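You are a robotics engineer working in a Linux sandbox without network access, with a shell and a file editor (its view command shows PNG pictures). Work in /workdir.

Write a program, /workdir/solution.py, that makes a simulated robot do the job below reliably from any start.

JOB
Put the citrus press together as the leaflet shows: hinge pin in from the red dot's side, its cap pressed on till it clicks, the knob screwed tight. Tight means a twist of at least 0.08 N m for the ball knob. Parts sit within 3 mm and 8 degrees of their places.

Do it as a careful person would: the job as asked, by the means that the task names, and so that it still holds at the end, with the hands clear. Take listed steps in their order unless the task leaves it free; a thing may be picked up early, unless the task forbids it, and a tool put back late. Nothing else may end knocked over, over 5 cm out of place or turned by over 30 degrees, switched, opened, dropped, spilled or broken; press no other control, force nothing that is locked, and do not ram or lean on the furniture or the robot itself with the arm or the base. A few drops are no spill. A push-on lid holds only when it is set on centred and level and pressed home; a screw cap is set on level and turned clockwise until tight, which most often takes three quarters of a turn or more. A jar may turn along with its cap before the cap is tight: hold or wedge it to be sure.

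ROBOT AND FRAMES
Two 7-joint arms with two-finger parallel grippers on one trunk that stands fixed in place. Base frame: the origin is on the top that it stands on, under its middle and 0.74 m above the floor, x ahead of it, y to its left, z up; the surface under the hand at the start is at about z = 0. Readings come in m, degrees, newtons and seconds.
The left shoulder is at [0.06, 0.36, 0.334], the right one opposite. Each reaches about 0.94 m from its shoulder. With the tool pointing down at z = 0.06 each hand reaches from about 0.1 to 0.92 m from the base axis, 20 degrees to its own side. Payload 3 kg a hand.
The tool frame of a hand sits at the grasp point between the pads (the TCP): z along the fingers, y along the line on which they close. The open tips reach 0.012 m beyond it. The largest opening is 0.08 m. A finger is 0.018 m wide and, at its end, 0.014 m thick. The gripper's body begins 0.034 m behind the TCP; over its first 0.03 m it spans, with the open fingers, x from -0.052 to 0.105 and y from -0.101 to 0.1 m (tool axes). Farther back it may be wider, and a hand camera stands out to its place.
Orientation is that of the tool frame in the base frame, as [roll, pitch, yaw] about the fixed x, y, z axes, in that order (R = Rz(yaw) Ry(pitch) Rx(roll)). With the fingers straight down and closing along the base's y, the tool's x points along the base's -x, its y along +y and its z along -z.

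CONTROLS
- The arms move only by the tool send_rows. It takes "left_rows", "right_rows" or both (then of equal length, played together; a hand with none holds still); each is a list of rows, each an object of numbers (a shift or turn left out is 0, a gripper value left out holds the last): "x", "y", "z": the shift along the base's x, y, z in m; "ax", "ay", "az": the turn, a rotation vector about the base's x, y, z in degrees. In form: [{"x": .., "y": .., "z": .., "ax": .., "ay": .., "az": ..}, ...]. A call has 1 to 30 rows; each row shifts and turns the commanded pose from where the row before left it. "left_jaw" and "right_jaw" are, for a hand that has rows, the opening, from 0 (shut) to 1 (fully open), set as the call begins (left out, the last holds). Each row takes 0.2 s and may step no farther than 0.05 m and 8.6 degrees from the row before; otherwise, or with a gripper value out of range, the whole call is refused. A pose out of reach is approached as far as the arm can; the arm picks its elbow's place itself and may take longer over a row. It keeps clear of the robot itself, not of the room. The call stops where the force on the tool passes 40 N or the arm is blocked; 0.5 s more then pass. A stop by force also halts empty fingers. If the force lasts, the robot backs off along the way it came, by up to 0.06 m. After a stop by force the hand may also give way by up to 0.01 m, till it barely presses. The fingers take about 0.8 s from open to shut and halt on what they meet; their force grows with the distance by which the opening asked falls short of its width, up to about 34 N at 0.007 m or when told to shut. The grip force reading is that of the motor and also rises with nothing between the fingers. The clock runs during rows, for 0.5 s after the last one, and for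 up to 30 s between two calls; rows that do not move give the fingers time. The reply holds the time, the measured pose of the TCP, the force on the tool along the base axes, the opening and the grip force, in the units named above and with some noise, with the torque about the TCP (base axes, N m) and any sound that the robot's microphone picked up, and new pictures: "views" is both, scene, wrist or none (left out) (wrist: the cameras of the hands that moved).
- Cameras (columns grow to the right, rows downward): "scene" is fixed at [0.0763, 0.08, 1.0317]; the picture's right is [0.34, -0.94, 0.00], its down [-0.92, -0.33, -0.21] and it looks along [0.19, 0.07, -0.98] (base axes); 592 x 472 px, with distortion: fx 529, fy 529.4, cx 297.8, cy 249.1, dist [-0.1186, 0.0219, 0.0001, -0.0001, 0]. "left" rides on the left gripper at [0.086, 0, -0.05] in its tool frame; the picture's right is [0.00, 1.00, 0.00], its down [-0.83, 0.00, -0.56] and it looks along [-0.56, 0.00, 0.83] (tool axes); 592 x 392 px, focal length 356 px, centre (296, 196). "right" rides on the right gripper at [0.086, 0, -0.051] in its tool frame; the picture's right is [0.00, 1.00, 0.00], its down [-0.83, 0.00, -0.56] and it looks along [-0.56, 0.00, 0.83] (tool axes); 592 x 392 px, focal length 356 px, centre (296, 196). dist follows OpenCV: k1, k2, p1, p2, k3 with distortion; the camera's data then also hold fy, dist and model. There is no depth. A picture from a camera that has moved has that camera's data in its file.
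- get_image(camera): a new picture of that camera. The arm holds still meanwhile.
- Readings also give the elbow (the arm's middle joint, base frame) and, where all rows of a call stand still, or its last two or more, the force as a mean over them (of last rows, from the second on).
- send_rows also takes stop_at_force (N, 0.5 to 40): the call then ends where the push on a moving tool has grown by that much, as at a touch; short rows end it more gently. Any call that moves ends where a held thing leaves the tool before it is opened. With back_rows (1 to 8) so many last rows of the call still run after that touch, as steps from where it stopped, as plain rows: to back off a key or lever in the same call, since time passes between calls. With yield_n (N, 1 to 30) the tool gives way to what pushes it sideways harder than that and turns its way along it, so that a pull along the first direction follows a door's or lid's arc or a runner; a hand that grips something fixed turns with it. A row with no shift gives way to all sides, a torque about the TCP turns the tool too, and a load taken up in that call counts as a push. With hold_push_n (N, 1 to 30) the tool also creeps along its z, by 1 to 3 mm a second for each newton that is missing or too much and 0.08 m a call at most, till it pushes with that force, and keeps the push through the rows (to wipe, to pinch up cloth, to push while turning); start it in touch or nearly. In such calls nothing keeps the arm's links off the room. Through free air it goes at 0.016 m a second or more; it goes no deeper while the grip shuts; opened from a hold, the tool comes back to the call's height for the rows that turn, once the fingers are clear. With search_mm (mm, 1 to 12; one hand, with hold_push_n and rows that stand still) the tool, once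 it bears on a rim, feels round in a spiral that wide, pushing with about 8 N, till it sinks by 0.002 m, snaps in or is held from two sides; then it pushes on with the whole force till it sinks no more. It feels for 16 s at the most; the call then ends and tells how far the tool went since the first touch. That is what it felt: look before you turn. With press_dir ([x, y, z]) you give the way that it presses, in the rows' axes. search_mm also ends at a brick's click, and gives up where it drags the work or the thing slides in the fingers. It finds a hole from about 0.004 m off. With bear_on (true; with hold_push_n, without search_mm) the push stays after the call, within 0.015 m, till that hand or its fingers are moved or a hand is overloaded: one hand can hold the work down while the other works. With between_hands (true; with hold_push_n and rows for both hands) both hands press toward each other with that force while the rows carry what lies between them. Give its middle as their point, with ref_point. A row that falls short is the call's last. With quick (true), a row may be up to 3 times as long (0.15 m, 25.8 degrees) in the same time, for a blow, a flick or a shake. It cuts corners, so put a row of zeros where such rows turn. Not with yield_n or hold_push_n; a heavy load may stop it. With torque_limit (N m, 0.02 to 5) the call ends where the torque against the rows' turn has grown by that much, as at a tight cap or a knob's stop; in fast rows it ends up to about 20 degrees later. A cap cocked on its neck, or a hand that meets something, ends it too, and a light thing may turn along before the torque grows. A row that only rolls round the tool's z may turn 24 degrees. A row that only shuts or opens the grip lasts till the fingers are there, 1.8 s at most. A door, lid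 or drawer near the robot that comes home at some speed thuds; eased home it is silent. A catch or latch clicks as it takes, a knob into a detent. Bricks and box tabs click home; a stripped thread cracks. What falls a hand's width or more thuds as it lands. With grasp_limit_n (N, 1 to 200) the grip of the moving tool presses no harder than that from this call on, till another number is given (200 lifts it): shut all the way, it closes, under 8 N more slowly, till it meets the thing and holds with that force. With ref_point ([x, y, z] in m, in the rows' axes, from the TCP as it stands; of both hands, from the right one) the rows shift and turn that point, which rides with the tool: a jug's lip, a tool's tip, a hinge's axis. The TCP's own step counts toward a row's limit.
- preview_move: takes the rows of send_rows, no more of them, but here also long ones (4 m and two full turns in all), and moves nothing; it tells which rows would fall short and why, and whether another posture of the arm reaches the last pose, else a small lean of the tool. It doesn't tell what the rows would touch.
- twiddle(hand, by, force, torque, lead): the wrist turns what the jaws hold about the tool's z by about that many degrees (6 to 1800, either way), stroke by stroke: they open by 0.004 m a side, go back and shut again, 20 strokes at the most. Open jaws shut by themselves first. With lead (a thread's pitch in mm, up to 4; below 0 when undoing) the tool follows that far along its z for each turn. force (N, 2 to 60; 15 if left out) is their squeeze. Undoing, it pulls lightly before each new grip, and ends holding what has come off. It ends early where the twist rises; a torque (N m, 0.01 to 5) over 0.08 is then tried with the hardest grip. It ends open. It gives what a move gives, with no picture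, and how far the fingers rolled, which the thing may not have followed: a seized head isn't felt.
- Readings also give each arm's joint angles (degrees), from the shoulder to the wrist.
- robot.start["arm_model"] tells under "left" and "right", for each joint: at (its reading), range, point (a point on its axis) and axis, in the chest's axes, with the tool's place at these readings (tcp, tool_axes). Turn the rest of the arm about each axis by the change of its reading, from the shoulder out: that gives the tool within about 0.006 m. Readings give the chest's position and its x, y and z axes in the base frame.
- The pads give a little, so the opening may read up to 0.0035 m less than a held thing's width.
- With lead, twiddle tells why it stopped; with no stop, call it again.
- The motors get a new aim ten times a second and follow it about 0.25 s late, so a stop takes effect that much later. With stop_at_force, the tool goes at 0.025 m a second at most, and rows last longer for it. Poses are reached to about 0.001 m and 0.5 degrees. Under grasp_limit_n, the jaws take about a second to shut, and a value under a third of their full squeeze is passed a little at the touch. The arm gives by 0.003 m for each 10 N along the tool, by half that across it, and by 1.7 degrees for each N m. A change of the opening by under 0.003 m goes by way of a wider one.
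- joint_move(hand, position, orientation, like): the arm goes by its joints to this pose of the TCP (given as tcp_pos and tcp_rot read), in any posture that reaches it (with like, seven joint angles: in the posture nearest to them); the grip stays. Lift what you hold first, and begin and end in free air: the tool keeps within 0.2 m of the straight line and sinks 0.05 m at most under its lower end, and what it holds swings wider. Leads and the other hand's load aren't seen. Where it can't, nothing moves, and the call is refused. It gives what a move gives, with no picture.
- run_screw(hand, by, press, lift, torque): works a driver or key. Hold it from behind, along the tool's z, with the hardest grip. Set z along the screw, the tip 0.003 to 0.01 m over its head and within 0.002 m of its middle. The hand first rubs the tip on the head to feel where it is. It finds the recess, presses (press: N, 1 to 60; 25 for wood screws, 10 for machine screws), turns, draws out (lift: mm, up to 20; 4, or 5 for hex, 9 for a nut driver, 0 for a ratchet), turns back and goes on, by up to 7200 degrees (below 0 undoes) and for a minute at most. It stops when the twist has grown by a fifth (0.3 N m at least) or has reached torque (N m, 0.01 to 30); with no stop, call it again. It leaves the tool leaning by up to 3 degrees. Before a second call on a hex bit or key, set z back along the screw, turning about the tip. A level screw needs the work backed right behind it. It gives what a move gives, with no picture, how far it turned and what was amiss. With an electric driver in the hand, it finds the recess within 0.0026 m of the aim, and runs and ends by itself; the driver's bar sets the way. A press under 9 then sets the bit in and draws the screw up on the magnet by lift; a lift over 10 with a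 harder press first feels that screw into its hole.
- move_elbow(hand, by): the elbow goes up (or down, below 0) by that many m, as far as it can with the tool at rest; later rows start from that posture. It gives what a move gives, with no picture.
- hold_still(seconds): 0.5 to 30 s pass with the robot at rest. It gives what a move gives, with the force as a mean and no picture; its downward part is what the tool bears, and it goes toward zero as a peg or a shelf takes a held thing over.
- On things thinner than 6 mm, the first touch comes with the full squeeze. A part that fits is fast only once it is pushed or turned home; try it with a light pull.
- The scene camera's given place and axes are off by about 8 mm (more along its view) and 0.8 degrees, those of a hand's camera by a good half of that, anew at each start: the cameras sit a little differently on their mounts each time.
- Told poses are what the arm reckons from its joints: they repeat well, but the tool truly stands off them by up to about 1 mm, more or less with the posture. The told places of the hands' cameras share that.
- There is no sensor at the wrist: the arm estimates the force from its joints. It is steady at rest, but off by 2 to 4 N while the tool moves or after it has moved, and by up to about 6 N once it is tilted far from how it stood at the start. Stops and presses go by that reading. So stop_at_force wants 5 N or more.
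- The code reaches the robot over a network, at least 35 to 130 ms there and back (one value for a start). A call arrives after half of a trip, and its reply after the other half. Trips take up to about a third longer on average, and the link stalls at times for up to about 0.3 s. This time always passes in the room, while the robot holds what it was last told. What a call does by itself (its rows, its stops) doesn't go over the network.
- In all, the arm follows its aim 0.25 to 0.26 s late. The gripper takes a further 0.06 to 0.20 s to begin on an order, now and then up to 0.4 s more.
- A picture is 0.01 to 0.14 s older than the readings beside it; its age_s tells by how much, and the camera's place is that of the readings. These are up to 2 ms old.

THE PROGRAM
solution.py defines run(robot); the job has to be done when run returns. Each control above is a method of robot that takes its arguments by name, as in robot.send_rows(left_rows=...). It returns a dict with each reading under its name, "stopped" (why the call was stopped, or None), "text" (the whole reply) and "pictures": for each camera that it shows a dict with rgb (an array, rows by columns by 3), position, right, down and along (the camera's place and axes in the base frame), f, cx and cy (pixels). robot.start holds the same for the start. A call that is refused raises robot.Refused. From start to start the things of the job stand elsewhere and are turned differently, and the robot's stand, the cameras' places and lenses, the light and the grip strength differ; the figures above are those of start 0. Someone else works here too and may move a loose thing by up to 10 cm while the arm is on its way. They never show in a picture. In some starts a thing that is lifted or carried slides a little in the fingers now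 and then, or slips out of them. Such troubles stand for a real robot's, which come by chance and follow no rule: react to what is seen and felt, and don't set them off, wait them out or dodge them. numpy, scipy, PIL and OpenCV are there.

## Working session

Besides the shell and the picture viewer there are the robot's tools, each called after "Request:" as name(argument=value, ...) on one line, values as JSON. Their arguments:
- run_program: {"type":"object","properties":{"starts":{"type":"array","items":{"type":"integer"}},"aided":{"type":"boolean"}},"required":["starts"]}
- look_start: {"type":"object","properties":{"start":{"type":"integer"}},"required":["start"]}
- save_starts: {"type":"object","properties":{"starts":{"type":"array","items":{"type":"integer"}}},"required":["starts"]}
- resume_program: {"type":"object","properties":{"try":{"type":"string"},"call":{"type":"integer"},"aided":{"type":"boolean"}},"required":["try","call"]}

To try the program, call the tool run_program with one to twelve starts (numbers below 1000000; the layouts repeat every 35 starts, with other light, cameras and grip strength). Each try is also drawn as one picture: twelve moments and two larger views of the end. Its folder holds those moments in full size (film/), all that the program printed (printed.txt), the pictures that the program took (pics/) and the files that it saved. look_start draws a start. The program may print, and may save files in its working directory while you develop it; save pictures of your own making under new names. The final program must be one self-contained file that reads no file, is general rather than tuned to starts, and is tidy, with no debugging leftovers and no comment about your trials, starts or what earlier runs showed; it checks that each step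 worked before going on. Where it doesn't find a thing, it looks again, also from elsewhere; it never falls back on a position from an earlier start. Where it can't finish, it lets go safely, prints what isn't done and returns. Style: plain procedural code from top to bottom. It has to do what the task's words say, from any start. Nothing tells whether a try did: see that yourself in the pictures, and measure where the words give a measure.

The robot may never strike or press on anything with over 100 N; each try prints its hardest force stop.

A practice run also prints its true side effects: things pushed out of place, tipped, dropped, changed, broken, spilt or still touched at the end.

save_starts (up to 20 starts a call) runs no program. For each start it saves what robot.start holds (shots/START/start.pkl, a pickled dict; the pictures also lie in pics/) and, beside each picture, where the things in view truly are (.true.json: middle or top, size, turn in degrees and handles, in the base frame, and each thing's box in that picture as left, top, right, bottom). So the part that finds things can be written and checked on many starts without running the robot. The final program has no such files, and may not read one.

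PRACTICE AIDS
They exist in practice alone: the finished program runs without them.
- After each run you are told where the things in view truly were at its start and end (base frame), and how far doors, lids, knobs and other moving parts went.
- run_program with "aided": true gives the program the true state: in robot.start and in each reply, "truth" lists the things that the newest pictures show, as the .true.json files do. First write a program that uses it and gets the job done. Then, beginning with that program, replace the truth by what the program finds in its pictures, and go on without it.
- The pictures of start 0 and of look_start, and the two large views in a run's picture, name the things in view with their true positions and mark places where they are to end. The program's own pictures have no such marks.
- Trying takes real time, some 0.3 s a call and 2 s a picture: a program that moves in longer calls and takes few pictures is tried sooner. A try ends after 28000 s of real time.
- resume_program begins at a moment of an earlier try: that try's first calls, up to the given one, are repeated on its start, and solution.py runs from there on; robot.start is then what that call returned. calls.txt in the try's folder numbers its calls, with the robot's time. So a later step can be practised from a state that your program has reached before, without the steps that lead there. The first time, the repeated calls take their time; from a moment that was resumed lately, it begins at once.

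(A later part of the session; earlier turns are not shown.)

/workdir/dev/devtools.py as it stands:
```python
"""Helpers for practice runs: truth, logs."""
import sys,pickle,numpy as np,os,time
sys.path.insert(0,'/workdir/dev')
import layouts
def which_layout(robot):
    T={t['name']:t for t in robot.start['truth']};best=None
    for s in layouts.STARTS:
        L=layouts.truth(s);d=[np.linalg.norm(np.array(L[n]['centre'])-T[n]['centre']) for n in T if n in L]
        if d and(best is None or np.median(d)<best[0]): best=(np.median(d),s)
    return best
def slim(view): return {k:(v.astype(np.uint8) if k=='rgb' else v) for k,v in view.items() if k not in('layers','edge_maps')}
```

```bash
cd /workdir/dev; cat src/f_move.py src/z_run.py
```

```text
# ---------------------------------------------------------------- moving

STILL = np.zeros((1, 6))


def call(control, **arguments):
    try:
        job["read"] = getattr(job["robot"], control)(**arguments)
    except job["robot"].Refused as refusal:
        raise Trouble("%s was refused: %s" % (control, refusal))
    job["heard"] += str(job["read"].get("heard") or "")
    return job["read"]


def reading(hand, name):
    return np.array(job["read"][hand + "_" + name], float)


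def tcp(hand):
    axes = Rotation.from_euler("xyz", reading(hand, "tcp_rot"), degrees=True).as_matrix()
    return pose(1000 * reading(hand, "tcp_pos"), axes)


def gap(hand):
    return 1000 * reading(hand, "finger_gap")


def rows_along(poses, step=25):
    """Rows through the poses, rounded so that the rounding does not add up."""
    marks = [np.zeros(6)]
    for A, B in zip(poses, poses[1:]):
        leg, (length, angle) = np.concatenate(difference(A, B)), apart(A, B)
        count = int(max(length / step, angle / 7)) + 1
        marks += [marks[-1] + leg * (i + 1) / count for i in range(count)]
    return np.diff(np.round(marks, 1), axis=0)


def expect(hand, T):
    """Notes where the hand was sent. The arm scatters round its aim, so a reading corrects that only in part."""
    length, angle = apart(T, tcp(hand))
    job["sent"][hand] = between(T, tcp(hand), 0.3) if length < 1.6 and angle < 1 else tcp(hand)


def named(rows):
    return [dict(zip(("x", "y", "z", "ax", "ay", "az"), row.tolist())) for row in rows / [1e3, 1e3, 1e3, 1, 1, 1]]


def send(hand, rows, **options):
    """Plays rows and tells whether they ran to their end."""
    for first in range(0, len(rows), 30):
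        part, T = rows[first:first + 30], job["sent"][hand]
        call("send_rows", **{hand + "_rows": named(part)}, **options)
        for row in part:
            T = pose(T[:3, 3] + row[:3], spin(*row[3:])[:3, :3] @ T[:3, :3])
        if job["read"]["stopped"]:
            job["sent"] = {each: tcp(each) for each in SIDE}
            return False
        if part.any():
            expect(hand, T)
    return True


def shift_both(steps):
    """Shifts the aims of both hands at once. Under load the hands fall short of them."""
    call("send_rows", **{hand + "_rows": named(np.tile([*step / 2, 0, 0, 0], (2, 1))) for hand, step in steps.items()})
    for hand, step in steps.items():
        job["sent"][hand] = tcp(hand) if job["read"]["stopped"] else shift(*step) @ job["sent"][hand]


def leave_trail(hand, poses):
    """Keeps the way by which a hand came out of free air, less any loops."""
    trail = job["trail"][hand]
    for T in poses:
        again = [i for i, old in enumerate(trail) if max(apart(old, T)) < 3]
        trail[again[0] if again else len(trail):] = [T]


def move(hand, *poses, step=25):
    if not send(hand, rows_along([job["sent"][hand], *poses], step)):
        raise Trouble("the %s hand was stopped: %s" % (hand, job["read"]["stopped"]))
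    if apart(tcp(hand), poses[-1])[0] > 9:
        job["shunned"][hand].append(reading(hand, "joint angles"))
        raise Trouble("the %s hand fell short" % hand)
    leave_trail(hand, poses)


def feel(hand, T, force=10, step=4):
    """Moves slowly till something pushes back, and tells whether it got there."""
    arrived = send(hand, rows_along([job["sent"][hand], T], step), stop_at_force=force)
    if arrived:
        leave_trail(hand, [T])
    return arrived


def back_out(hand):
    trail = job["trail"][hand]
    if trail and max(apart(trail[0], tcp(hand))) > 3:
        move(hand, *trail[::-1], step=15)


def jaws(hand, opening, force=200):
    send(hand, np.repeat(STILL, 2, 0), grasp_limit_n=force, **{hand + "_jaw": float(np.clip(opening / 80, 0, 1))})


def in_hops(way):
    """Cuts a way into hops so short that the arm does not look for a way of its own."""
    for a, b in zip(way, way[1:]):
        yield from np.linspace(a, b, int(abs((b - a) / [50, 35, 50, 40, 70, 60, 150]).max()) + 2)[1:]


def swing(hand, T, posture):
    """Takes the arm by its joints to a tool pose in a given posture. A posture that fails is shunned from then on."""
    points = hand_points(gap(hand))[::2]
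    if job["holder"] == hand:
        points = np.vstack([points, apply(job["in_hand"], cloud(HULL[job["held"]], 12))])
    solids = obstacles([job["held"]]) + arm_hull(OTHER[hand], reading(OTHER[hand], "joint angles"))
    joints, job["trail"][hand] = posture, []
    try:
        for joints in in_hops(route(hand, reading(hand, "joint angles"), posture, points, solids)):
            goal = T if np.allclose(joints, posture) else tool_poses(hand, joints)[0]
            orientation = Rotation.from_matrix(goal[:3, :3]).as_euler("xyz", degrees=True)
            call("joint_move", hand=hand, position=(goal[:3, 3] / 1000).tolist(), orientation=orientation.tolist(),
                 like=joints.tolist())
            expect(hand, goal)
            if job["read"]["stopped"]:
                raise Trouble("the %s arm was stopped: %s" % (hand, job["read"]["stopped"]))
    except Trouble:
        job["shunned"][hand].append(joints)
        raise
    job["trail"][hand] = [T]


def parked(hand):
    return abs(reading(hand, "joint angles") - PARK[hand]).max() < 7


def park(hand):
    if not parked(hand):
        back_out(hand)
        swing(hand, tool_poses(hand, PARK[hand])[0], PARK[hand])


def set_out(hand, way):
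    park(OTHER[hand])
    swing(hand, way["path"][0], way["joints"])


def visit(hand, poses):
    """Takes the hand to whichever of the poses suits the arm best, and tells whether there was one."""
    way = choose(hand, [dict(cost=cost, path=[T]) for T, cost in poses], 80, [job["held"]])
    if way:
        set_out(hand, way)
    return way is not None

# ---------------------------------------------------------------- the job

def regain_free_air():
    """Takes the hands back the way they came, and notes if the held part has fallen."""
    name, hand = job["held"], job["holder"]
    if name and not holds(hand, name):
        job["fallen"] = {name: tcp(hand)[:2, 3]}
        job.update(held=None, holder=None)
        del job["at"][name]
        jaws(hand, OPENING[name])
    for hand in sorted(SIDE, key=lambda hand: hand == job["holder"]):
        back_out(hand)


def advance(name):
    """Makes one transfer toward mounting a part, and tells whether it is mounted."""
    if name not in job["mounted"]:
        if job["held"]:
            job["setbacks"] += 1
            plan = plan_put(job["held"], job["mounts"] and job["setbacks"] < 2)
        else:
            survey([thing for thing in COLOUR if thing not in job["mounted"][1:]])
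            plan = plan_next(name)
            job.update(mounts=plan["mounts"], setbacks=0)
            fetch(plan)
        set_out(plan["hand"], plan["put"])
        (mount if plan["mounts"] else set_down)(plan["hand"], plan["put"])
    if name == "cap" and name in job["mounted"] and not job["latched"]:
        return squeeze_cap_home()
    return name in job["mounted"]


def persist(step, *arguments):
    """Repeats a step till it tells that it is done."""
    for _ in range(10):
        try:
            regain_free_air()
            if step(*arguments):
                return
        except Trouble as trouble:
            print("Trying again, since %s." % trouble)
    raise Trouble("a step failed too often")


def withdraw():
    if job["held"]:
        plan = plan_put(job["held"], False)
        set_out(plan["hand"], plan["put"])
        set_down(plan["hand"], plan["put"])
        return False
    for hand in SIDE:
        park(hand)
    return True


def run(robot):
    job.clear()
    job.update({"set down": []}, robot=robot, read=robot.start, heard="", at={}, boards=[], clutter=[], held=None,
               holder=None, mounted=["stand"], undone=[], eye={hand: inv(CAMERA) for hand in SIDE})
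    job["sent"] = {hand: tcp(hand) for hand in SIDE}
    job["shunned"] = {hand: [] for hand in SIDE}
    job["trail"] = {hand: [raised(tcp(hand), max(0, 360 - tcp(hand)[2, 3]))] for hand in SIDE}
    for steps in ([(explore,)] + [(advance, name) for name in PLACE], [(withdraw,)]):
        try:
            for step in steps:
                persist(*step)
        except Trouble as trouble:
            print("Giving up, since %s." % trouble)
    undone = ["mounting the " + name for name in PLACE if name not in job["mounted"]] + job["undone"]
    print("Not done: %s." % ", ".join(undone) if undone else "The citrus press is put together.")
```

```bash
cd /workdir/dev; cat src/j_steps.py
```

```text
# ---------------------------------------------------------------- taking and putting

def holds(hand, name):
    return abs(gap(hand) + 1 - WIDTH[name]) < 4


def fetch(plan):
    name, hand, take = plan["name"], plan["hand"], plan["take"]
    set_out(hand, take)
    jaws(hand, OPENING[name])
    for _ in range(4):
        if locate(look(hand), name) < 0.35:
            raise Trouble("the %s is not where it was" % name)
        G = job["at"][name] @ take["turn"] @ plan["grasp"]
        if apart(tcp(hand), raised(G, 55))[0] < 3:
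            break
        move(hand, raised(G, 55))
    move(hand, raised(G, 25))
    if not feel(hand, G):
        raise Trouble("the fingers met something over the %s" % name)
    job["in_hand"] = inv(tcp(hand)) @ job["at"][name] @ take["turn"]
    job["in_hand"][1, 3] = 0
    jaws(hand, 0)
    if not holds(hand, name):
        jaws(hand, OPENING[name])
        raise Trouble("the fingers missed the %s" % name)
    job.update(held=name, holder=hand)
    move(hand, raised(G, 10), step=5)
    move(hand, raised(G, 55))
    job["trail"][hand] = []
    look_at_load(hand)


def look_at_load(hand):
    view = look(hand)
    if not holds(hand, job["held"]) or check_grip(view) < 0.25:
        raise Trouble("the %s does not sit in the fingers as it should" % job["held"])
    return view


def let_go(hand, T):
    """Opens the fingers with the part at a pose."""
    name = job["held"]
    jaws(hand, WIDTH[name] + 12)
    job["at"][name] = T
    job.update(held=None, holder=None)


def set_down(hand, put):
    name = job["held"]
    look_at_load(hand)
    G = put["goal"] @ inv(job["in_hand"])
    move(hand, raised(G, 55), raised(G, 20))
    move(hand, G, step=4)
    let_go(hand, put["goal"])
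    job["set down"].append(name)


def aim(step):
    """The tool pose that brings the held part to a pose in the stand's frame."""
    return job["at"]["stand"] @ step @ inv(job["in_hand"])


def sight(hand, near=True):
    if check_stand(look_at_load(hand), near)["stand"] < 0.35 and not near:
        raise Trouble("the stand is not where it was")


def require_room(steps):
    """The way was planned for a stand and a grip that may have shifted since."""
    name = job["held"]
    solids = obstacles([name] + ["funnel"] * (name == "reamer") + ["pin"] * (name == "cap"))
    if room_along([aim(step) for step in steps], hand_points(WIDTH[name]), solids) <= 0:
        raise Trouble("the hand has no room to mount the %s" % name)


def require_at(goal, within):
    name = job["held"]
    length = apart(tcp(job["holder"]), aim(goal))[0]
    if length > within:
        raise Trouble("the %s stopped %.0f mm from its place" % (name, length))


def slide_in_cup(hand, way, goal):
    move(hand, aim(way[1]))
    sight(hand)
    require_room(way[1:])
    feel(hand, aim(way[2]))
    require_at(way[2], 4)
    sight(hand)
    move(hand, aim(way[3]), step=2)
    require_at(goal, 3)


def lower_in(hand, way, goal):
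    move(hand, aim(way[1]))
    for _ in range(3):
        sight(hand)
        if apart(tcp(hand), aim(way[1]))[0] < 1.2:
            break
        move(hand, aim(way[1]), step=2)
    require_room([way[1], goal])
    if job["held"] == "knob":
        goal = way[2]
    feel(hand, aim(shift(z=0.7) @ goal), step=3)
    require_at(goal, 4)


def push_pin_in(hand, way, goal):
    move(hand, aim(shift(50) @ goal))
    sight(hand)
    move(hand, aim(shift(45) @ goal), step=2)
    sight(hand)
    require_room([shift(45) @ goal, goal])
    start = job["at"]["stand"]
    for out in (43, 37, 30, 20, 8, 0.5):
        move(hand, aim(shift(out) @ goal), step=2)
        check_stand(look(hand), True)
        if (inv(start) @ job["at"]["stand"])[0, 3] < -2.5:
            raise Trouble("the pin pushes the stand along")
    require_at(goal, 3)


def press_together(hand, seat, touch):
    """One hand keeps the cap at the cheek while the other pushes the pin into it. Tells whether the pin went in."""
    other, axis, went_in = OTHER[hand], job["at"]["stand"][:3, 0], False
    at_rest = reading(hand, "ft_force")
    for _ in range(20):
        short, out = (seat - tcp(hand))[:3, 3] @ axis, (tcp(other) - touch)[:3, 3] @ axis
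        load = (at_rest - reading(hand, "ft_force")) @ axis
        went_in |= out < 4.5 and load < 8
        if "snap" in job["heard"] or out < 2 and load > 14 or load > 22 or job["read"]["stopped"]:
            break
        shift_both({hand: axis * np.clip(short + (0.6 if out < 1.5 else -0.4), -1, 1.3),
                    other: -axis * np.clip(out + 0.6, 0.3, 1.2)})
    shift_both({each: (tcp(each) - job["sent"][each])[:3, 3] @ axis * axis for each in SIDE})
    return went_in or "snap" in job["heard"]


def press_cap_on(hand, way, goal):
    other = OTHER[hand]
    move(hand, aim(shift(-16) @ goal))
    sight(hand)
    require_room([shift(-16) @ goal, goal])
    push = choose(other, ways_to_push(), 0, ["cap", "pin"], np.inf, reading(hand, "joint angles"))
    if not push:
        raise Trouble("the %s hand cannot get at the pin" % other)
    jaws(other, 0)
    swing(other, push["path"][0], push["joints"])
    move(other, push["path"][1])
    planned = job["at"]["stand"]
    move(hand, aim(shift(-12) @ goal), step=2)
    sight(hand)
    move(hand, aim(shift(-1) @ goal), step=2)
    touch = job["at"]["stand"] @ inv(planned) @ push["path"][2]
    move(other, shift(*8 * planned[:3, 0]) @ touch, step=3)
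    job["heard"] = ""
    went_in = press_together(hand, aim(goal), touch)
    back_out(other)
    if not went_in:
        raise Trouble("the pin did not go into the cap")


def squeeze_cap_home():
    """Shuts the fingers over the pin's head and the cap, which is home once the two span no more than they should."""
    middle = shift(-1.3, HINGE_Y, HINGE_Z + 3)
    options = []
    for heading, tilt in [(heading, tilt) for heading in (90, 270) for tilt in range(-30, 46, 15)]:
        G = job["at"]["stand"] @ middle @ tool((0, 0, 0), heading, tilt)
        options.append(dict(cost=abs(tilt) / 40, path=[looking_at(G, G[:3, 3], 150, 180), raised(G, 45), G]))
    ways = list(filter(None, [choose(hand, options, 76, []) for hand in SIDE]))
    if not ways:
        raise Trouble("no hand has room to squeeze the cap")
    way = min(ways, key=lambda way: way["cost"] + 2 * parked(way["hand"]))
    hand, grip = way["hand"], inv(job["at"]["stand"]) @ way["path"][2]
    set_out(hand, way)
    jaws(hand, 76)
    if check_stand(look(hand))["stand"] < 0.35:
        raise Trouble("the stand is not where it was")
    move(hand, raised(job["at"]["stand"] @ grip, 45), raised(job["at"]["stand"] @ grip, 20))
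    feel(hand, job["at"]["stand"] @ grip)
    jaws(hand, 0)
    call("hold_still", seconds=1)
    span = gap(hand)
    jaws(hand, 76)
    back_out(hand)
    return 57 < span < 60


def screw_knob(hand):
    """Turns the knob on its stud till the twist has risen to twice what counts as tight."""
    for _ in range(4):
        call("twiddle", hand=hand, by=1080, force=15, torque=0.16, lead=1.0)
        job["sent"][hand] = tcp(hand)
        if "torque" in str(job["read"]["stopped"]):
            break
    tight = "torque" in str(job["read"]["stopped"])
    job["trail"][hand] = [raised(tcp(hand), 55)]
    return tight


def shows_in_place(hand, name):
    """Looks from where the hand is, then from other sides, till the part shows where it belongs."""
    for side in (None, 180, 90, 270, 0):
        for view in [look(hand)] if side is None else look_at_stand(hand, side):
            if check_stand(view)[name] > 0.4:
                step, turn = difference(PLACE[name], inv(job["at"]["stand"]) @ job["at"][name])
                if np.linalg.norm(step) < 3 and np.linalg.norm(turn) < 6:
                    return True
    return False


def mount(hand, put):
    name, way, goal = job["held"], put["way"], put["goal"]
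    sight(hand, near=False)
    require_room([*way, goal])
    move(hand, aim(way[0]))
    sight(hand, near=name in ("pin", "cap"))
    {"cup": slide_in_cup, "pin": push_pin_in, "cap": press_cap_on}.get(name, lower_in)(hand, way, goal)
    let_go(hand, job["at"]["stand"] @ PLACE[name])
    job["mounted"].append(name)
    if name == "knob" and not screw_knob(hand):
        job["undone"].append("tightening the knob")
    back_out(hand)
    if name == "cap":
        job["at"]["pin"] = job["at"]["stand"] @ PLACE["pin"]
        job["latched"] = "snap" in job["heard"] and "pop" not in job["heard"]
    if not shows_in_place(hand, name):
        job["mounted"].remove(name)
        raise Trouble("the %s did not stay in its place" % name)
```

```bash
cd /workdir/dev; cat src/g_fit.py src/h_see.py
```

```text
# ---------------------------------------------------------------- fitting the shapes to pictures
# A thing in a view is a mesh with a chain: poses and names of unknown nudges that lead from the camera to it.

def nudge(x):
    return shift(*x[:3]) @ spin(*x[3:])


def resolve(chain, state):
    T, frames = np.eye(4), {}
    for link in chain:
        if isinstance(link, str):
            frames[link] = T
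            link = nudge(state[link]) if link in state else np.eye(4)
        T = T @ link
    return T, frames


def new_view(hand, reply):
    picture = reply["pictures"][hand]
    rgb = np.asarray(picture["rgb"], np.float32)
    soft = cv2.GaussianBlur(rgb, (0, 0), 0.7)
    red, green, blue = cv2.split(soft)
    return dict(hand=hand, tool=tcp(hand), gap=gap(hand), rgb=rgb, f=picture["f"], size=np.array(rgb.shape[1::-1]),
                centre=np.array([picture["cx"], picture["cy"]]) - 0.5,
                layers=cv2.merge([soft.mean(2), 1.5 * (red - green), 1.2 * (green - blue)]))


def look(hand):
    send(hand, np.repeat(STILL, 2, 0), views="wrist")
    return new_view(hand, job["read"])


def project(view, points):
    return points[..., :2] / np.maximum(points[..., 2:], 1) * view["f"] + view["centre"]


def sample(image, pixels):
    x, y = pixels.astype(np.float32).reshape(len(pixels), -1, 2).transpose(2, 0, 1)
    values = cv2.remap(image, x, y, cv2.INTER_LINEAR, borderMode=cv2.BORDER_REPLICATE)
    return values.reshape(pixels.shape[:-1] + image.shape[2:])


def facing(shape, T):
    return ((inv(T)[:3, 3] - shape["points"][shape["faces"][:, 0]]) * shape["normals"]).sum(1) > 0


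def hidden(view, points, scene):
    pixels, covered = project(view, points), np.zeros(len(points), bool)
    for shape, T in scene:
        corners = apply(T, shape["points"])
        spots = project(view, corners)
        near = np.flatnonzero((pixels > spots.min(0)).all(1) & (pixels < spots.max(0)).all(1) & ~covered)
        if not len(near):
            continue
        faces = shape["faces"][facing(shape, T)]
        M = np.concatenate([spots[faces], np.ones((len(faces), 3, 1))], 2)
        good = (corners[faces, 2] > 8).all(1) & (abs(np.linalg.det(M)) > 0.05)
        faces, M = faces[good], np.linalg.inv(M[good])
        shares = [np.column_stack([pixels[near], np.ones(len(near))]) @ M[:, :, k].T for k in range(3)]
        i, j = np.nonzero((shares[0] > 0) & (shares[1] > 0) & (shares[2] > 0))
        depth = 1 / sum(shares[k][i, j] / corners[faces[j, k], 2] for k in range(3))
        covered[near[i[depth < points[near[i], 2] - 0.8]]] = True
    return covered


def outline(view, shape, T, others=(), step=3.5):
    """Points, in the camera's frame, on the edges of a shape that show, and the edges' normals in the picture."""
    a, b = facing(shape, T)[shape["sides"].T]
    ends = apply(T, shape["points"])[shape["edges"][(a != b) | (a & shape["crease"])]]
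    ends = ends[(ends[:, :, 2] > 20).all(1)]
    run = project(view, ends[:, 1]) - project(view, ends[:, 0])
    length = np.linalg.norm(run, axis=1) + 1e-9
    marks = np.arange(step / 2, length.sum(), step)
    edge = np.searchsorted(np.cumsum(length), marks)
    share = ((np.cumsum(length)[edge] - marks) / length[edge])[:, None]
    points = ends[edge, 0] * share + ends[edge, 1] * (1 - share)
    pixels = project(view, points)
    keep = np.flatnonzero((pixels > 4).all(1) & (pixels < view["size"] - 5).all(1))
    keep = keep[~hidden(view, points[keep], [(shape, T), *others])]
    return points[keep], (run[edge, ::-1] * [1, -1] / length[edge, None])[keep]


def find_edges(view, pixels, normals, width):
    """How far along its normal the nearest clear edge lies from each pixel, and how clear that edge is."""
    offsets = np.arange(-np.ceil(2.5 * width) - 1.5, np.ceil(2.5 * width) + 1.6, 0.5)
    lines = pixels[:, None] + offsets[:, None] * normals[:, None]
    along = (normals[:, ::-1] * [1, -1])[:, None]
    profile = np.mean([sample(view["layers"], lines + k * along) for k in (-2, -1, 0, 1, 2)], 0)
    slope = np.linalg.norm(profile[:, 3:] - profile[:, :-3], axis=2) / 1.5 / (profile[:, :, :1].mean(1) + 25)
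    offsets, inner = offsets[1:-4] + 0.75, slope[:, 1:-1]
    score = (inner >= slope[:, :-2]) * (inner > slope[:, 2:]) * inner / (inner + 0.08)
    best = (score * np.exp(-0.5 * (offsets / width) ** 2)).argmax(1)
    a, b, c = [slope[np.arange(len(best)), best + k] for k in range(3)]
    found = offsets[best] + 0.25 * np.clip((a - c) / np.minimum(a - 2 * b + c, -1e-9), -1, 1)
    return found, score.any(1) * b ** 2 / (b ** 2 + 0.05 ** 2)


def scene_of(view, state):
    """The shapes of a view in the camera's frame, with the frames of their nudges."""
    return [(MESH[name], *resolve(chain, state)) for name, chain in view["things"]]


def edges_of(view, state, name):
    """For each thing of that name in the view: its outline, and the frames of its nudges."""
    scene = scene_of(view, state)
    for i, (shape, T, frames) in enumerate(scene):
        if view["things"][i][0] == name:
            others = [other[:2] for k, other in enumerate(scene) if k != i
                      and {name, view["things"][k][0]} != {"pad", "finger"} and view["things"][k][0] != "pad"]
            points, normals = outline(view, shape, T, others)
            if len(points) > 4:
                yield points, normals, frames


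def fit(views, names, spread, reach=4, state=None):
    """Finds the nudges that lay the named things' outlines on the pictures' edges.

    `spread` tells how large each nudge is likely to be, `reach` how many pixels off the outlines may lie at first.
    Gives the nudges and the share of each outline that was seen.
    """
    keys = list(spread)
    state = {key: np.array((state or {}).get(key, np.zeros(6)), float) for key in keys}
    stiffness = 1 / np.maximum(np.concatenate([spread[key] for key in keys]), 1e-3) ** 2
    for width in [*np.geomspace(reach, 1, 2 + int(2.6 * np.log(reach))), 1]:
        slopes, misses, weights, owners = [np.zeros((0, 6 * len(keys)))], [[]], [[]], []
        for view in views:
            for name in names:
                for points, normals, frames in edges_of(view, state, name):
                    miss, weight = find_edges(view, project(view, points), normals, width)
                    pull = np.column_stack([normals, -(normals * points[:, :2]).sum(1) / points[:, 2]])
                    pull *= view["f"] / points[:, 2:]
                    slope = np.zeros((len(points), len(keys), 6))
                    for key, F in frames.items():
                        if key in spread:
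                            twist = np.radians(np.cross(points - F[:3, 3] - F[:3, :3] @ state[key][:3], pull))
                            slope[:, keys.index(key)] = np.hstack([pull @ F[:3, :3], twist @ F[:3, :3]])
                    slopes.append(slope.reshape(len(points), -1))
                    misses.append(miss)
                    weights.append(weight)
                    owners += [name] * len(points)
        J, miss, weight = np.vstack(slopes), np.concatenate(misses), np.concatenate(weights)
        x, change = np.concatenate([state[key] for key in keys]), np.zeros(J.shape[1])
        for _ in range(4):
            trust = weight / (1 + ((miss - J @ change) / (0.7 * width)) ** 2) ** 2 / (2 * width) ** 2
            change = np.linalg.solve((J.T * trust) @ J + np.diag(stiffness), J.T @ (trust * miss) - stiffness * x)
        state = dict(zip(keys, (x + change).reshape(-1, 6)))
    seen = weight * (abs(miss - J @ change) < 1.2)
    return state, {name: seen[np.array(owners) == name].sum() / max(owners.count(name), 20) for name in names}


def edge_maps(view):
    """How clear an edge there is near each pixel, for eight directions of its normal."""
    if "edge_maps" not in view:
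        light = cv2.blur(view["layers"][:, :, 0], (7, 7)) + 25
        dx, dy = [cv2.Sobel(view["layers"], cv2.CV_32F, *order) / 8 for order in ((1, 0), (0, 1))]
        maps = []
        for angle in np.arange(8) * np.pi / 8:
            across, along = [np.linalg.norm(dx * float(np.cos(a)) + dy * float(np.sin(a)), axis=2) / light
                             for a in (angle, angle + np.pi / 2)]
            clear = np.maximum(across - along, 0) ** 2
            clear = cv2.dilate(clear / (clear + 0.05 ** 2), np.ones((2, 2), np.uint8), anchor=(0, 0))
            maps.append(cv2.GaussianBlur(clear, (0, 0), 0.8))
        view["edge_maps"] = np.pad(np.array(maps), ((0, 0), (1, 1), (1, 1)))
    return view["edge_maps"]


def edge_score(maps, pixels, normals):
    direction = np.round(np.arctan2(normals[..., 1], normals[..., 0]) * 8 / np.pi).astype(int) % 8
    x, y = [np.clip(pixels[..., i].astype(int) + 1, 0, maps.shape[2 - i] - 1) for i in (0, 1)]
    return maps[direction, y, x].mean(-1)


def sweep(view, name, key, reach, turns, step):
    """The nudge under which a thing's outline meets most edges, from a grid of shifts and a list of turns."""
    axes = [np.arange(-(r // step), r // step + 1) * step for r in reach]
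    shifts = np.stack(np.meshgrid(*axes), -1).reshape(-1, 3)
    best, top = np.zeros(6), -1
    for turn in turns:
        for points, normals, frames in edges_of(view, {key: np.array([0, 0, 0, *turn])}, name):
            every = len(points) // 250 + 1
            moved = points[::every] + (shifts @ frames[key][:3, :3].T)[:, None]
            score = edge_score(edge_maps(view), project(view, moved), normals[::every]) * min(1, len(points) / 30)
            score *= 1 - 0.1 * np.linalg.norm(shifts, axis=1) / max(reach)
            if score.max() > top:
                best, top = np.array([*shifts[score.argmax()], *turn]), score.max()
    return {key: best}

# ---------------------------------------------------------------- measuring where things are

# How far a thing may lie from where it is thought to be: x, y, z and the turns about them, in its own frame.
ON_TABLE = (5, 5, 0, 0, 0, 6)
PLAY = {"cup": (2, 2, 0, 0, 0, 0), "funnel": (0.7, 0.7, 0.2, 0.3, 0.3, 3), "reamer": (0.8, 0.8, 0.2, 0.3, 0.3, 0),
        "lever": (1, 1.5, 0.7, 1, 0.7, 1), "pin": (3, 0.1, 0.1, 0, 0.3, 0.3), "cap": (3, 0.2, 0.2, 0, 1, 1),
        "knob": (1, 1, 3, 1, 1, 0)}
STAND_NEAR = (0.6, 0.6, 0, 0, 0, 0.3)
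IN_FINGERS = (0.4, 0.06, 0.4, 0.15, 0.8, 0.2)
SLIDE = (5, 0.2, 5, 0.5, 15, 0.7)
ARM_ERROR = (0.7, 0.7, 0.7, 0.1, 0.1, 0.1)
CAMERA_ERROR = (3, 3, 3, 0.5, 0.5, 0.5)


def upright(T, z=0):
    return flat(T[0, 3], T[1, 3], yaw_of(T), z)


def furnish(view, slack="slack"):
    """Puts the fingers and all known things into a view."""
    eye = ["lens", job["eye"][view["hand"]]]
    room, stand, things = eye + [slack, inv(view["tool"])], job["at"].get("stand"), []
    for side in (0, 180):
        things += [(name, eye + [spin(z=side) @ shift(y=view["gap"] / 2)]) for name in ("finger", "pad")]
    for name, T in job["at"].items():
        if name == job["held"]:
            if view["hand"] == job["holder"]:
                things.append((name, eye + [name, job["in_hand"]]))
        elif name in job["mounted"][1:]:
            things.append((name, room + [upright(stand), "stand", inv(stand) @ T, name]))
        else:
            things.append((name, room + [upright(T), name, inv(upright(T)) @ T]))
    view["things"] = things
    return view


def adopt(view, state, names):
    """Takes over the fitted poses of the named things; what is mounted goes along with the stand."""
    for name, chain in view["things"]:
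        if name in names or "stand" in names and name in job["mounted"]:
            T = inv(job["eye"][view["hand"]]) @ resolve(chain, state)[0]
            if name == job["held"]:
                job["in_hand"] = T
            job["at"][name] = view["tool"] @ T


def about_z(angles):
    return [(0, 0, angle) for angle in angles]


def locate(view, name, reach=14):
    """Measures a thing that stands near its known place, and tells how well it showed."""
    furnish(view)
    turns = about_z([0] if name in ROUND else [-6, -3, 0, 3, 6])
    state = sweep(view, name, name, (reach, reach, 0), turns, 1.0)
    spread = {name: np.array(ON_TABLE) * 3, "slack": ARM_ERROR}
    state, seen = fit([view], [name], spread, 3, state)
    if seen[name] > 0.3:
        adopt(view, state, [name])
    return seen[name]


def check_grip(view):
    """Measures how the held part sits in the fingers. A large slide is believed only if it fits clearly better."""
    name = job["held"]
    state, seen = fit([furnish(view)], [name], {name: IN_FINGERS})
    swept = sweep(view, name, name, (8, 0, 8), [(0, turn, 0) for turn in range(-24, 25, 3)], 0.7)
    for start, reach in ((state, 7), (swept, 3)):
        slid, seen_slid = fit([view], [name], {name: SLIDE}, reach, start)
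        if seen_slid[name] > seen[name] + 0.07:
            state, seen = slid, seen_slid
    adopt(view, state, [name])
    return seen[name]


def check_stand(view, near=False):
    """Measures the stand and what is on it. From near by, too little of it shows to change much."""
    names = job["mounted"]
    spread = {"slack": ARM_ERROR, "stand": STAND_NEAR if near else ON_TABLE}
    spread.update({name: PLAY[name] for name in names[1:]})
    state, seen = fit([furnish(view)], names, spread, 7)
    if not near and seen["stand"] < 0.6:
        start = sweep(view, "stand", "stand", (12, 12, 0), about_z(np.arange(-6, 7, 1.5)), 1)
        moved, seen_moved = fit([view], names, spread, state=start)
        if seen_moved["stand"] > seen["stand"] + 0.08:
            state, seen = moved, seen_moved
    adopt(view, state, names)
    return seen


def look_at_stand(hand, side):
    middle = apply(job["at"]["stand"], MIDDLE["stand"])
    poses = [(looking_at(tool((0, 0, 0), side + turn, tilt), middle, 250, 200), abs(turn) / 30 + abs(tilt - 15) / 30)
             for turn in (-40, -20, 0, 20, 40) for tilt in (-15, 0, 15, 30, 45)]
    return [look(hand)] if visit(hand, poses) else []


def calibrate(hand):
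    """Finds how the camera truly sits on the hand, from the pads and from several sides of the stand."""
    views = [view for side in (90, 180, 270) for view in look_at_stand(hand, side)]
    if not views:
        return
    state, spread = {}, {"lens": CAMERA_ERROR, "stand": ON_TABLE}
    for i, view in enumerate(views):
        furnish(view, "slack %d" % i)
        spread["slack %d" % i] = ARM_ERROR
    state, seen = fit(views, ["stand", "pad"], spread, 14)
    if seen["stand"] < 0.45:
        raise Trouble("the stand is not where it was")
    job["eye"][hand] = nudge(state["lens"]) @ job["eye"][hand]
    job["at"]["stand"] = job["at"]["stand"] @ nudge(state["stand"])
```

```bash
cd /workdir/dev; cat src/i_find.py; cat w_full.py w_common.py lg.py
```

```text
# ---------------------------------------------------------------- finding things on the table

WOOD = np.array([0.62, 0.49, 0.34], np.float32)
COLOUR = {"stand": "green", "funnel": "plain", "lever": "pale", "cup": "plain", "reamer": "yellow", "knob": "red",
          "pin": "pale", "cap": "dark"}
LOOKOUTS = [(220, -60), (380, -170), (380, 200), (220, 230), (310, 560)]
MORE_LOOKOUTS = [(140, 130), (150, 620), (440, 480), (440, 20), (150, -200), (330, -420)]
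# Likenesses that are enough from anywhere, and from right above.
SURE, FAIR = 0.68, 0.57
ON_REST = {"pin": shift(17.6, 0, 19.8), "cap": shift(-34, 0, 19.8)}


def colours(view):
    """Masks of the things' colours. The wood of the table tells the colour of the light."""
    if "colours" not in view:
        rgb = cv2.GaussianBlur(view["rgb"], (0, 0), 0.7) / 255
        hue, fullness, _ = cv2.split(cv2.cvtColor(rgb, cv2.COLOR_RGB2HSV))
        wooden = (hue > 15) & (hue < 50) & (fullness > 0.33)
        if wooden.mean() > 0.05:
            rgb *= WOOD / np.median(rgb[wooden], 0)
        hue, fullness, value = cv2.split(cv2.cvtColor(rgb, cv2.COLOR_RGB2HSV))
        green = (hue > 85) & (hue < 175) & (fullness > 0.16)
        plain = (fullness < np.where(value < 0.3, 0.45, 0.29)) & ~green
        view["colours"] = dict(green=green, plain=plain, pale=plain & (value > 0.3), dark=plain & (value < 0.36),
                               yellow=(hue > 38) & (hue < 60) & (fullness > 0.66),
                               red=((hue < 11) | (hue > 340)) & (fullness > 0.55), brown=(hue < 26) & (value < 0.4))
    return view["colours"]


def camera_of(view):
    """Takes points from the base frame to the camera's."""
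    return job["eye"][view["hand"]] @ inv(view["tool"])


def pixels_of(view, points):
    return project(view, apply(camera_of(view), points))


def on_table(view, pixels, height=0):
    eye, pixels = inv(camera_of(view)), np.reshape(pixels, (-1, 2))
    rays = np.column_stack([(pixels - view["centre"]) / view["f"], np.ones(len(pixels))]) @ eye[:3, :3].T
    return eye[:3, 3] + rays * (height - eye[2, 3]) / np.minimum(rays[:, 2:], -0.05)


def widen(mask, by):
    return cv2.dilate(mask.astype(np.uint8), cv2.getStructuringElement(cv2.MORPH_ELLIPSE, (2 * by + 1,) * 2)) > 0


def cover(view, solids):
    """The pixels that the robot and the given solids cover."""
    mask = np.zeros(view["size"][::-1], np.uint8)
    fingers = np.split(apply(view["tool"], finger_points(view["gap"] - 4) * [1.3, 1.03, 1.05]), 2)
    solids = solids + MAST + arm_foot("left") + arm_foot("right")
    for points in fingers + [cloud([solid], solid[1].max() / 4) for solid in solids]:
        points = apply(camera_of(view), points)
        points = points[points[:, 2] > 25]
        if len(points) > 2:
            cv2.fillConvexPoly(mask, cv2.convexHull(project(view, points).astype(np.int32)), 1)
    return mask > 0


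def painted_edges(view, name, covered):
    """The edge maps, less all edges that are covered or do not touch the thing's colour."""
    coloured = widen(colours(view)[COLOUR[name]], 3) if name in COLOUR else True
    return edge_maps(view) * np.pad(coloured & ~covered, 1)


def silhouette(view, shapes):
    mask = np.zeros(view["size"][::-1], np.uint8)
    for shape, T in shapes:
        corners = np.round(16 * project(view, apply(T, shape["points"]))).astype(np.int32)
        for face in corners[shape["faces"][facing(shape, T)]]:
            cv2.fillConvexPoly(mask, face, 1, shift=4)
    return mask > 0


def likeness(view, name, T, covered):
    """How well a thing at a pose agrees with the picture's edges and colours. What is out of sight counts against it."""
    shape = (MESH[name], camera_of(view) @ T)
    others = [(MESH[part], shape[1] @ PLACE[part]) for part in job["mounted"][1:] if name == "stand"]
    points, normals = outline(dict(view, centre=view["centre"] + 300, size=view["size"] + 600), *shape, others, 2)
    if len(points) < 8:
        return 0
    score = edge_score(painted_edges(view, name, covered), project(view, points), normals)
    if name in COLOUR:
        body, known = silhouette(view, [shape]), ~covered & ~silhouette(view, others)
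        coloured = colours(view)[COLOUR[name]] & known
        stray = colours(view)["plain"] & known | coloured
        overlap = (body & coloured).sum() / max((body & known | widen(body, 8) & stray).sum(), 1)
        score = np.sqrt(score * overlap)
    return score


def guesses(view, name, lying, covered):
    """The poses on the table at which a thing's outline meets most edges of its colour."""
    camera, maps = camera_of(view), painted_edges(view, name, covered)
    body = apply(lying, MESH[name]["points"])
    radius, top = np.hypot(body[:, 0], body[:, 1]).max(), 0 if name == "stand" else body[:, 2].max()
    scale = view["f"] / (inv(camera)[2, 3] - top)
    near = widen(colours(view)[COLOUR[name]] & ~covered, int(scale * (25 if name in ("cup", "stand") else 8)))
    spots = on_table(view, 2 * np.argwhere((near & ~covered)[::2, ::2])[:, ::-1], top) * [1, 1, 0]
    spots = spots[(spots[:, 1] > job["table"][0]) & (spots[:, 1] < job["table"][1])]
    if not len(spots):
        return []
    middle = on_table(view, view["centre"])[0]
    steps = ((spots - middle) @ camera[:3, :3].T).astype(np.float32)[:, None]
    best, best_yaw = np.zeros(len(spots)), np.zeros(len(spots))
    same_all_round = name in ROUND and abs(lying[2, 2]) > 0.99
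    for yaw in [0] if same_all_round else np.arange(0, 360, np.degrees(4 / scale / radius)):
        points, normals = outline(view, MESH[name], camera @ flat(*middle[:2], yaw) @ lying, step=2)
        chosen = np.arange(len(spots))
        for many in (16, 150):
            some = np.linspace(0, len(points) - 1, many).astype(int)
            score = edge_score(maps, project(view, points[some] + steps[chosen]), normals[some])
            chosen, score = chosen[np.argsort(-score)[:400]], -np.sort(-score)[:400]
        better = score > best[chosen]
        best[chosen[better]], best_yaw[chosen[better]] = score[better], yaw
    found, least = [], max(0.15, 0.6 * best.max())
    while len(found) < 6 and best.max() > least:
        i = best.argmax()
        found.append(flat(*spots[i, :2], best_yaw[i]) @ lying)
        best[np.linalg.norm(spots - spots[i], axis=1) < 14] = 0
    return found


def polish(view, name, T, covered):
    """Fits a thing from a guess, and gives its likeness and its pose."""
    base, lying = upright(T), inv(upright(T)) @ T
    things = [(name, [camera_of(view) @ base, name, lying])]
    things += [(part, [camera_of(view) @ base, name, PLACE[part]]) for part in job["mounted"][1:] if name == "stand"]
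    bare = dict(view, things=things)
    state = sweep(bare, name, name, (9, 9, 0), about_z([0]), 1.5)
    state, _ = fit([bare], [name], {name: np.array(ON_TABLE) * 2}, 3, state)
    T = base @ nudge(state[name]) @ lying
    return likeness(view, name, T, covered), T


def search(view, name, covered):
    poses = [T for lying in LYING[name] for T in guesses(view, name, lying, covered)]
    if name in ("lever", "pin"):
        poses += [upright(T) @ spin(z=180) @ inv(upright(T)) @ T for T in poses]
    return max([(0, None)] + [polish(view, name, T, covered) for T in poses], key=lambda found: found[0])


def rest_under(view, name, T, covered):
    """The pose of the rest, if the pin or cap that was found lies on it."""
    x, y, _ = on_table(view, pixels_of(view, T[:3, 3]), ON_REST[name][2, 3])[0]
    yaws = np.arange(0, 360, 4) if name == "cap" else yaw_of(T) + np.arange(-12, 13, 4)
    rests = [flat(x, y, yaw) @ shift(-ON_REST[name][0, 3]) for yaw in yaws]
    score, rest = polish(view, "rest", max(rests, key=lambda R: likeness(view, "rest", R, covered)), covered)
    return rest if score > 0.45 and np.hypot(*(rest @ ON_REST[name])[:2, 3] - (x, y)) < 7 else None


def find_table(views):
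    """The y of the table's right and left edges, or of the farthest that the views show."""
    limits = []
    for side in (-1, 1):
        view = max(views, key=lambda view: side * view["tool"][1, 3])
        ys = np.arange(380, (side * on_table(view, [(8, 196), (584, 196)])[:, 1]).max(), 1.5) * side
        xs, score = np.arange(150, 440, 5), []
        for slope in np.radians(np.arange(-3, 3.1, 0.5)):
            lines = pixels_of(view, np.stack(np.broadcast_arrays(xs, ys[:, None] + slope * (xs - 300), 0), -1))
            across = np.tile((lines[0, -1] - lines[0, 0])[::-1] * [1, -1], (len(xs), 1))
            score.append(edge_score(edge_maps(view), lines, across))
        score = np.max(score, 0)
        limits.append(ys[np.argmax(score > 0.8 * score.max())] if score.max() > 0.42 else ys[-1])
    return limits


def find_leaflets(views):
    """Frames of the boards on the far side of the table: pale within their lower edge, wood before and beside it."""
    along = np.linspace(-202, 202, 21)
    inside = [(x, y, 1.73 * x) for x in (3, 10) for y in along]
    outside = [(x, y, 0) for x in (-4, -10) for y in along]
    outside += [(x, side * y, 0) for x in (4, 12) for y in (218, 228, 240, 255) for side in (1, -1)]
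    signs = np.array([1] * len(inside) + [-1] * len(outside))
    ys = np.arange(job["table"][0] + 100, job["table"][1] - 190, 6)
    spots = np.stack(np.meshgrid(np.arange(400, 600, 3), ys, [0]), -1).reshape(-1, 1, 3)
    yaws = np.arange(-12, 12.1, 1)
    score = np.zeros((len(yaws), len(spots)))
    for view in views:
        paper = np.pad(np.where(colours(view)["plain"] | colours(view)["green"], 1, -1) * ~cover(view, []), 1)
        for i, yaw in enumerate(yaws):
            pixels = pixels_of(view, spots + apply(spin(z=yaw), inside + outside))
            x, y = np.moveaxis(np.clip(pixels + 1.5, 0, view["size"] + 1).astype(int), -1, 0)
            score[i] += paper[y, x] @ signs
    found = []
    while score.max() > 45:
        i, j = np.unravel_index(score.argmax(), score.shape)
        found.append(flat(*spots[j, 0, :2], yaws[i]))
        score[:, abs(spots[:, 0, 1] - spots[j, 0, 1]) < 420] = 0
    return found


def find_clutter(views):
    """Solids for all else that stands on the table: closed patches of edges that are no known thing."""
    found = []
    for view in views:
        marks = (edge_maps(view).max(0)[1:-1, 1:-1] > 0.45) | colours(view)["brown"]
        y = on_table(view, np.argwhere(marks | True)[:, ::-1])[:, 1].reshape(marks.shape)
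        marks &= ~widen(cover(view, obstacles()[1:]), 6) & (y > job["table"][0] + 6) & (y < job["table"][1] - 6)
        patches = (~widen(~widen(marks, 3), 3)).astype(np.uint8)
        cv2.drawContours(patches, cv2.findContours(patches, cv2.RETR_EXTERNAL, cv2.CHAIN_APPROX_NONE)[0], -1, 1, -1)
        patches = widen(~widen(patches == 0, 6), 6).astype(np.uint8)
        for patch in cv2.findContours(patches, cv2.RETR_EXTERNAL, cv2.CHAIN_APPROX_NONE)[0]:
            (x, y), sides, yaw = cv2.minAreaRect(on_table(view, patch[:, 0])[:, :2].astype(np.float32))
            (a, b), height = np.array(sides) / 2, min(sides) if min(sides) < 58 else 130
            if min(sides) > 19:
                found.append((np.linalg.norm(patch.mean((0, 1)) - view["centre"]),
                              placed(flat(x, y, yaw), [box(-a, a, -b, b, 0, height)])[0]))
    solids = []
    for _, solid in sorted(found, key=lambda each: each[0]):
        if clearance(solid[0][None, :3, 3] * [1, 1, 0], solids)[0] > 12:
            solids.append(solid)
    return solids


def look_down(x, y):
    """A picture straight down on a place, by whichever hand gets there."""
    poses = [(looking_at(tool((0, 0, 0), heading, 34), (x, y, 0), 500, 0), abs(heading - 180) / 20)
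             for heading in range(90, 271, 15)]
    hands = sorted(SIDE, key=lambda hand: 300 * parked(hand) - SIDE[hand] * y)
    for hand in hands:
        if visit(hand, poses):
            return [look(hand)]
    return []


def recognise(view, name, known):
    """The likeness and pose of a thing in a view, at its last place if it still fits there."""
    covered = cover(view, job["boards"] + [s for other in known for s in placed(job["at"][other], HULL[other])])
    last, score = job["at"].get(name), 0
    if last is not None:
        if (abs(pixels_of(view, last[:3, 3]) - view["centre"]) > view["centre"]).any():
            return 0, last
        score, T = polish(view, name, last, covered)
        length, angle = apart(T, last)
        if length < 4 and (angle < 4 or name in ROUND + ("cap",)):
            score, T = score + 0.06, last
        if score > SURE:
            return score, T
    found_score, found = search(view, name, covered)
    if found_score <= score:
        return score, last if last is None else T
    if name in ON_REST:
        rest = rest_under(view, name, found, covered)
        found = found if rest is None else rest @ ON_REST[name]
    return found_score, found


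def put_at(name, T):
    """Notes a new place. What is mounted goes along with the stand, and the rest with what lies on it."""
    if name == "stand" and "stand" in job["at"]:
        for part in job["mounted"][1:]:
            job["at"][part] = T @ inv(job["at"]["stand"]) @ job["at"][part]
    job["at"][name] = T
    if on_rest(name):
        job["at"]["rest"] = upright(T) @ shift(-ON_REST[name][0, 3])
    job["clutter"] = [solid for solid in job["clutter"] if clearance(T[None, :3, 3], [solid])[0] > 0]


def survey(names, views=()):
    """Finds things: in the given views, from above where they seem to be, and then from all other lookouts."""
    missing, been = list(names), []
    hints = {name: job["at"][name][:2, 3] for name in names if name in job["at"]}
    hints.update(job.pop("fallen", {}))
    while True:
        for name in list(missing) if views else ():
            known = [other for other in job["at"] if other not in missing + ["rest"] + job["mounted"][1:]]
            score, T, view = max([(*recognise(view, name, known), view) for view in views], key=lambda each: each[0])
            if score > SURE or score > FAIR and np.linalg.norm(pixels_of(view, T[:3, 3]) - view["centre"]) < 130:
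                put_at(name, T)
                missing.remove(name)
            elif score > FAIR - 0.15:
                hints[name] = T[:2, 3]
            elif name in job["at"] and name != "stand" and score:
                del job["at"][name]
        if not missing:
            return
        spots = [(np.clip(hints[name][0] + 40, 150, 440), hints[name][1]) for name in missing if name in hints]
        spots = [spot for spot in spots + LOOKOUTS + MORE_LOOKOUTS
                 if all(np.hypot(*np.subtract(spot, old)) > 50 for old in been)]
        if not spots:
            raise Trouble("the %s cannot be found" % " and the ".join(missing))
        been.append(spots[0])
        views = look_down(*spots[0])


def explore():
    """Maps the table, finds all things and learns how the cameras sit."""
    job.update(at={}, boards=[], clutter=[box(100, 800, -900, 900, 0, 280)])
    views = [view for spot in LOOKOUTS for view in look_down(*spot)]
    for calibrated in (False, True):
        job["table"] = find_table(views)
        job["boards"] = [solid for T in find_leaflets(views) for solid in leaflet_hull(T)]
        if calibrated:
            job["clutter"] = []
            survey(list(COLOUR), views)
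        else:
            survey(["stand"], views)
            job["clutter"] = [box(100, 800, -900, 900, 0, 135)]
            for hand in sorted(SIDE, key=parked):
                calibrate(hand)
    job["clutter"] = find_clutter(views)
    return True
_run=run
def _wrap(fname,show):
    f=globals()[fname]
    def g(*a,**k):
        t0=time.process_time();r=f(*a,**k);txt=show(a,r)
        if txt: note('  >>',fname,txt,'cpu %.0f'%(time.process_time()-t0))
        return r
    globals()[fname]=g
def _pt(p): return p and '%s %s mounts=%s cost=%s tilt=%s'%(p['name'],p['hand'],p['mounts'],r1(p.get('cost',0)),offline.tilt_of(p['grasp']) if 'grasp' in p else '-')
def _xy(T): return T is not None and r1([*T[:3,3],yaw_of(T)],0)
_wrap('plan_next',lambda a,r:_pt(r));_wrap('plan_put',lambda a,r:_pt(r))
_wrap('recognise',lambda a,r:r[0] and '%s %.2f %s'%(a[1],r[0],_xy(r[1])))
_wrap('find_table',lambda a,r:str(r1(r,0)));_wrap('find_leaflets',lambda a,r:str([_xy(T) for T in r]))
_wrap('find_clutter',lambda a,r:str([(round(T[0,3]),round(T[1,3]),*r1(2*h,0)) for T,h,_ in r]))
_wrap('shows_in_place',lambda a,r:'%s %s %s'%(a[1],r,r1(difference(PLACE[a[1]],inv(job['at']['stand'])@job['at'][a[1]]))))
_wrap('press_together',lambda a,r:'%s %s'%(r,job['heard']));_wrap('squeeze_cap_home',lambda a,r:str(r))
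_polish=polish
def polish(*a):
    global fit
    f,fit=fit,_fit
    try: return _polish(*a)
    finally: fit=f
VIEWS=[]
_look_down=look_down
def look_down(*a):
    r=_look_down(*a);VIEWS.extend((job['calls'],devtools.slim(v)) for v in r);return r
_advance=advance
def advance(name):
    pickle.dump({k:v for k,v in job.items() if k not in('robot','read')},open('cp_%d.pkl'%job['calls'],'wb'));note('== advance',name,'checkpoint',job['calls'])
    open('log.txt','w').write('\n'.join(LOG)+'\n')
    return _advance(name)
_print=print
def print(*a):
    note('PRINT',*a);t=' '.join(map(str,a)).replace('Trying again, since the ','~').replace('mounting the ','')
    if t!=job.get('said'): _print('#%d'%job.get('calls',0),t[:110])
    job['said']=t
def run(robot):
    guarded(robot,_run);pickle.dump(VIEWS,open('views.pkl','wb'))
import sys; sys.path.insert(0,'/workdir/dev')
import devtools,offline,pickle,time,traceback
LOG=[];FITS=[]
def note(*a):
    LOG.append(' '.join(str(x) for x in a))
def r1(v,n=1): return np.round(np.array(v,float),n).tolist()
_call=call
def call(control,**a):
    hand=a.get('hand') or ('left' if 'left_rows' in a else 'right');both='left_rows' in a and 'right_rows' in a
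    short={k:(v if 'rows' not in k else '%d rows sum %s'%(len(v),r1(np.array([list(r.values()) for r in v]).sum(0)*[1e3,1e3,1e3,1,1,1]))) for k,v in a.items() if k not in('hand','orientation','position')}
    if 'like' in short: short['like']=r1(short['like'],0)
    who='/'.join(f.name for f in traceback.extract_stack()[-5:-1] if f.name not in('send','run','<module>'))
    try: r=_call(control,**a)
    except Trouble as e:
        note('REFUSED',who,hand,short,'from',r1(reading(hand,'joint angles'),0));raise
    job['calls']=job.get('calls',0)+1
    extra=[l for l in r['text'].split('\n') if any(w in l.lower() for w in('sound','heard','click','thud','crack','stopp','short','felt','twid','roll','stroke'))]
    note('#%d %.0fs'%(job['calls'],r['t']),who,hand[0],short,'->',r1(tcp(hand)[:3,3]),'gap',r1(gap(hand)),'F',r1(reading(hand,'ft_force')),*(['J',r1(reading(hand,'joint angles'),0)] if control=='joint_move' else []),*(['R',r1(tcp('right')[:3,3]),r1(reading('right','ft_force'))] if both else []),r['stopped'] or '',*extra)
    return r
_new_view=new_view
def new_view(hand,reply):
    v=_new_view(hand,reply);v['file']='v_%d.png'%job.get('calls',0);cv2.imwrite(v['file'],v['rgb'][:,:,::-1].astype(np.uint8));return v
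def slim(v): return {k:x for k,x in v.items() if k not in('layers','edge_maps','colours','rgb')}
devtools.slim=slim
_fit=fit
def fit(views,names,spread,reach=4,state=None):
    widths=reach;r=_fit(views,names,spread,widths,state)
    note('   FIT%d'%len(FITS),traceback.extract_stack()[-2].name,{k:r1(v,2) for k,v in r[0].items() if not k.startswith('slack ') and abs(v).max()>.005},{k:round(float(v),2) for k,v in r[1].items()})
    FITS.append(([slim(v) for v in views],names,spread,widths,state,r));return r
def use_truth(robot):
    d,s=devtools.which_layout(robot);offline.setup(s)
    job['at']=dict(offline.job['at']);job['clutter']=offline.job['clutter'];job['table']=offline.job['table'];return s
def checkpoint(tag):
    pickle.dump({k:v for k,v in job.items() if k not in('robot','read')},open('cp_%s.pkl'%tag,'wb'));print('checkpoint',tag,'call',job.get('calls'))
def restore(robot,path):
    job.clear();job.update(pickle.load(open(path,'rb')),robot=robot,read=robot.start)
    for k,v in dict(shunned={h:[] for h in SIDE},holder=None,heard='',trail={h:[] for h in SIDE}).items(): job.setdefault(k,v)
    if 'sent' not in job: job['sent']={h:tcp(h) for h in SIDE}
def guarded(robot,body):
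    t0=time.time()
    try: body(robot)
    except Exception as e:
        tb=traceback.extract_tb(e.__traceback__);print('FAILED',repr(e),' < '.join('%s:%d'%(f.name,f.lineno) for f in tb[::-1][:7]))
    open('log.txt','w').write('\n'.join(LOG)+'\n');pickle.dump(FITS,open('fits.pkl','wb'));print('real %.0f s, cpu %.0f s'%(time.time()-t0,time.process_time()))
"""lg.py RUN first last [-r]: compact log between call numbers"""
import sys,re,glob
d=glob.glob('/workdir/runs/'+sys.argv[1]+'*')[0] if '_' not in sys.argv[1] else '/workdir/runs/'+sys.argv[1]
a,b=int(sys.argv[2]),int(sys.argv[3]);n=0
for l in open(d+'/log.txt'):
    m=re.match(r'#(\d+)',l)
    if m: n=int(m.group(1))
    if not a<=n<=b: continue
    if 'recognise' in l and '-r' not in sys.argv: continue
    l=re.sub(r"'(left|right)_rows': ","",l);l=l.replace('2 rows sum [0.0, 0.0, 0.0, 0.0, 0.0, 0.0]','still').replace("'",'').replace(' rows sum ','r')
    l=re.sub(r'(?<=\d)\.0(?=[\],])','',l).replace(', ',' ').replace('-0 ','0 ').replace('views: wrist','pic').replace('grasp_limit_n: 200 ','')
    l=re.sub(r'^(#\d+ \d+s) \S*?([a-z_]+/[a-z_]+) ',r'\1 \2 ',l)
    if 'like:' in l and 'REFUSED' not in l: l=re.sub(r'\{like: \[[^\]]*\]\} ','',l);l=re.sub(r'gap \S+ F \[[^\]]*\] ','',l)
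    print(l.rstrip()[:330])
```

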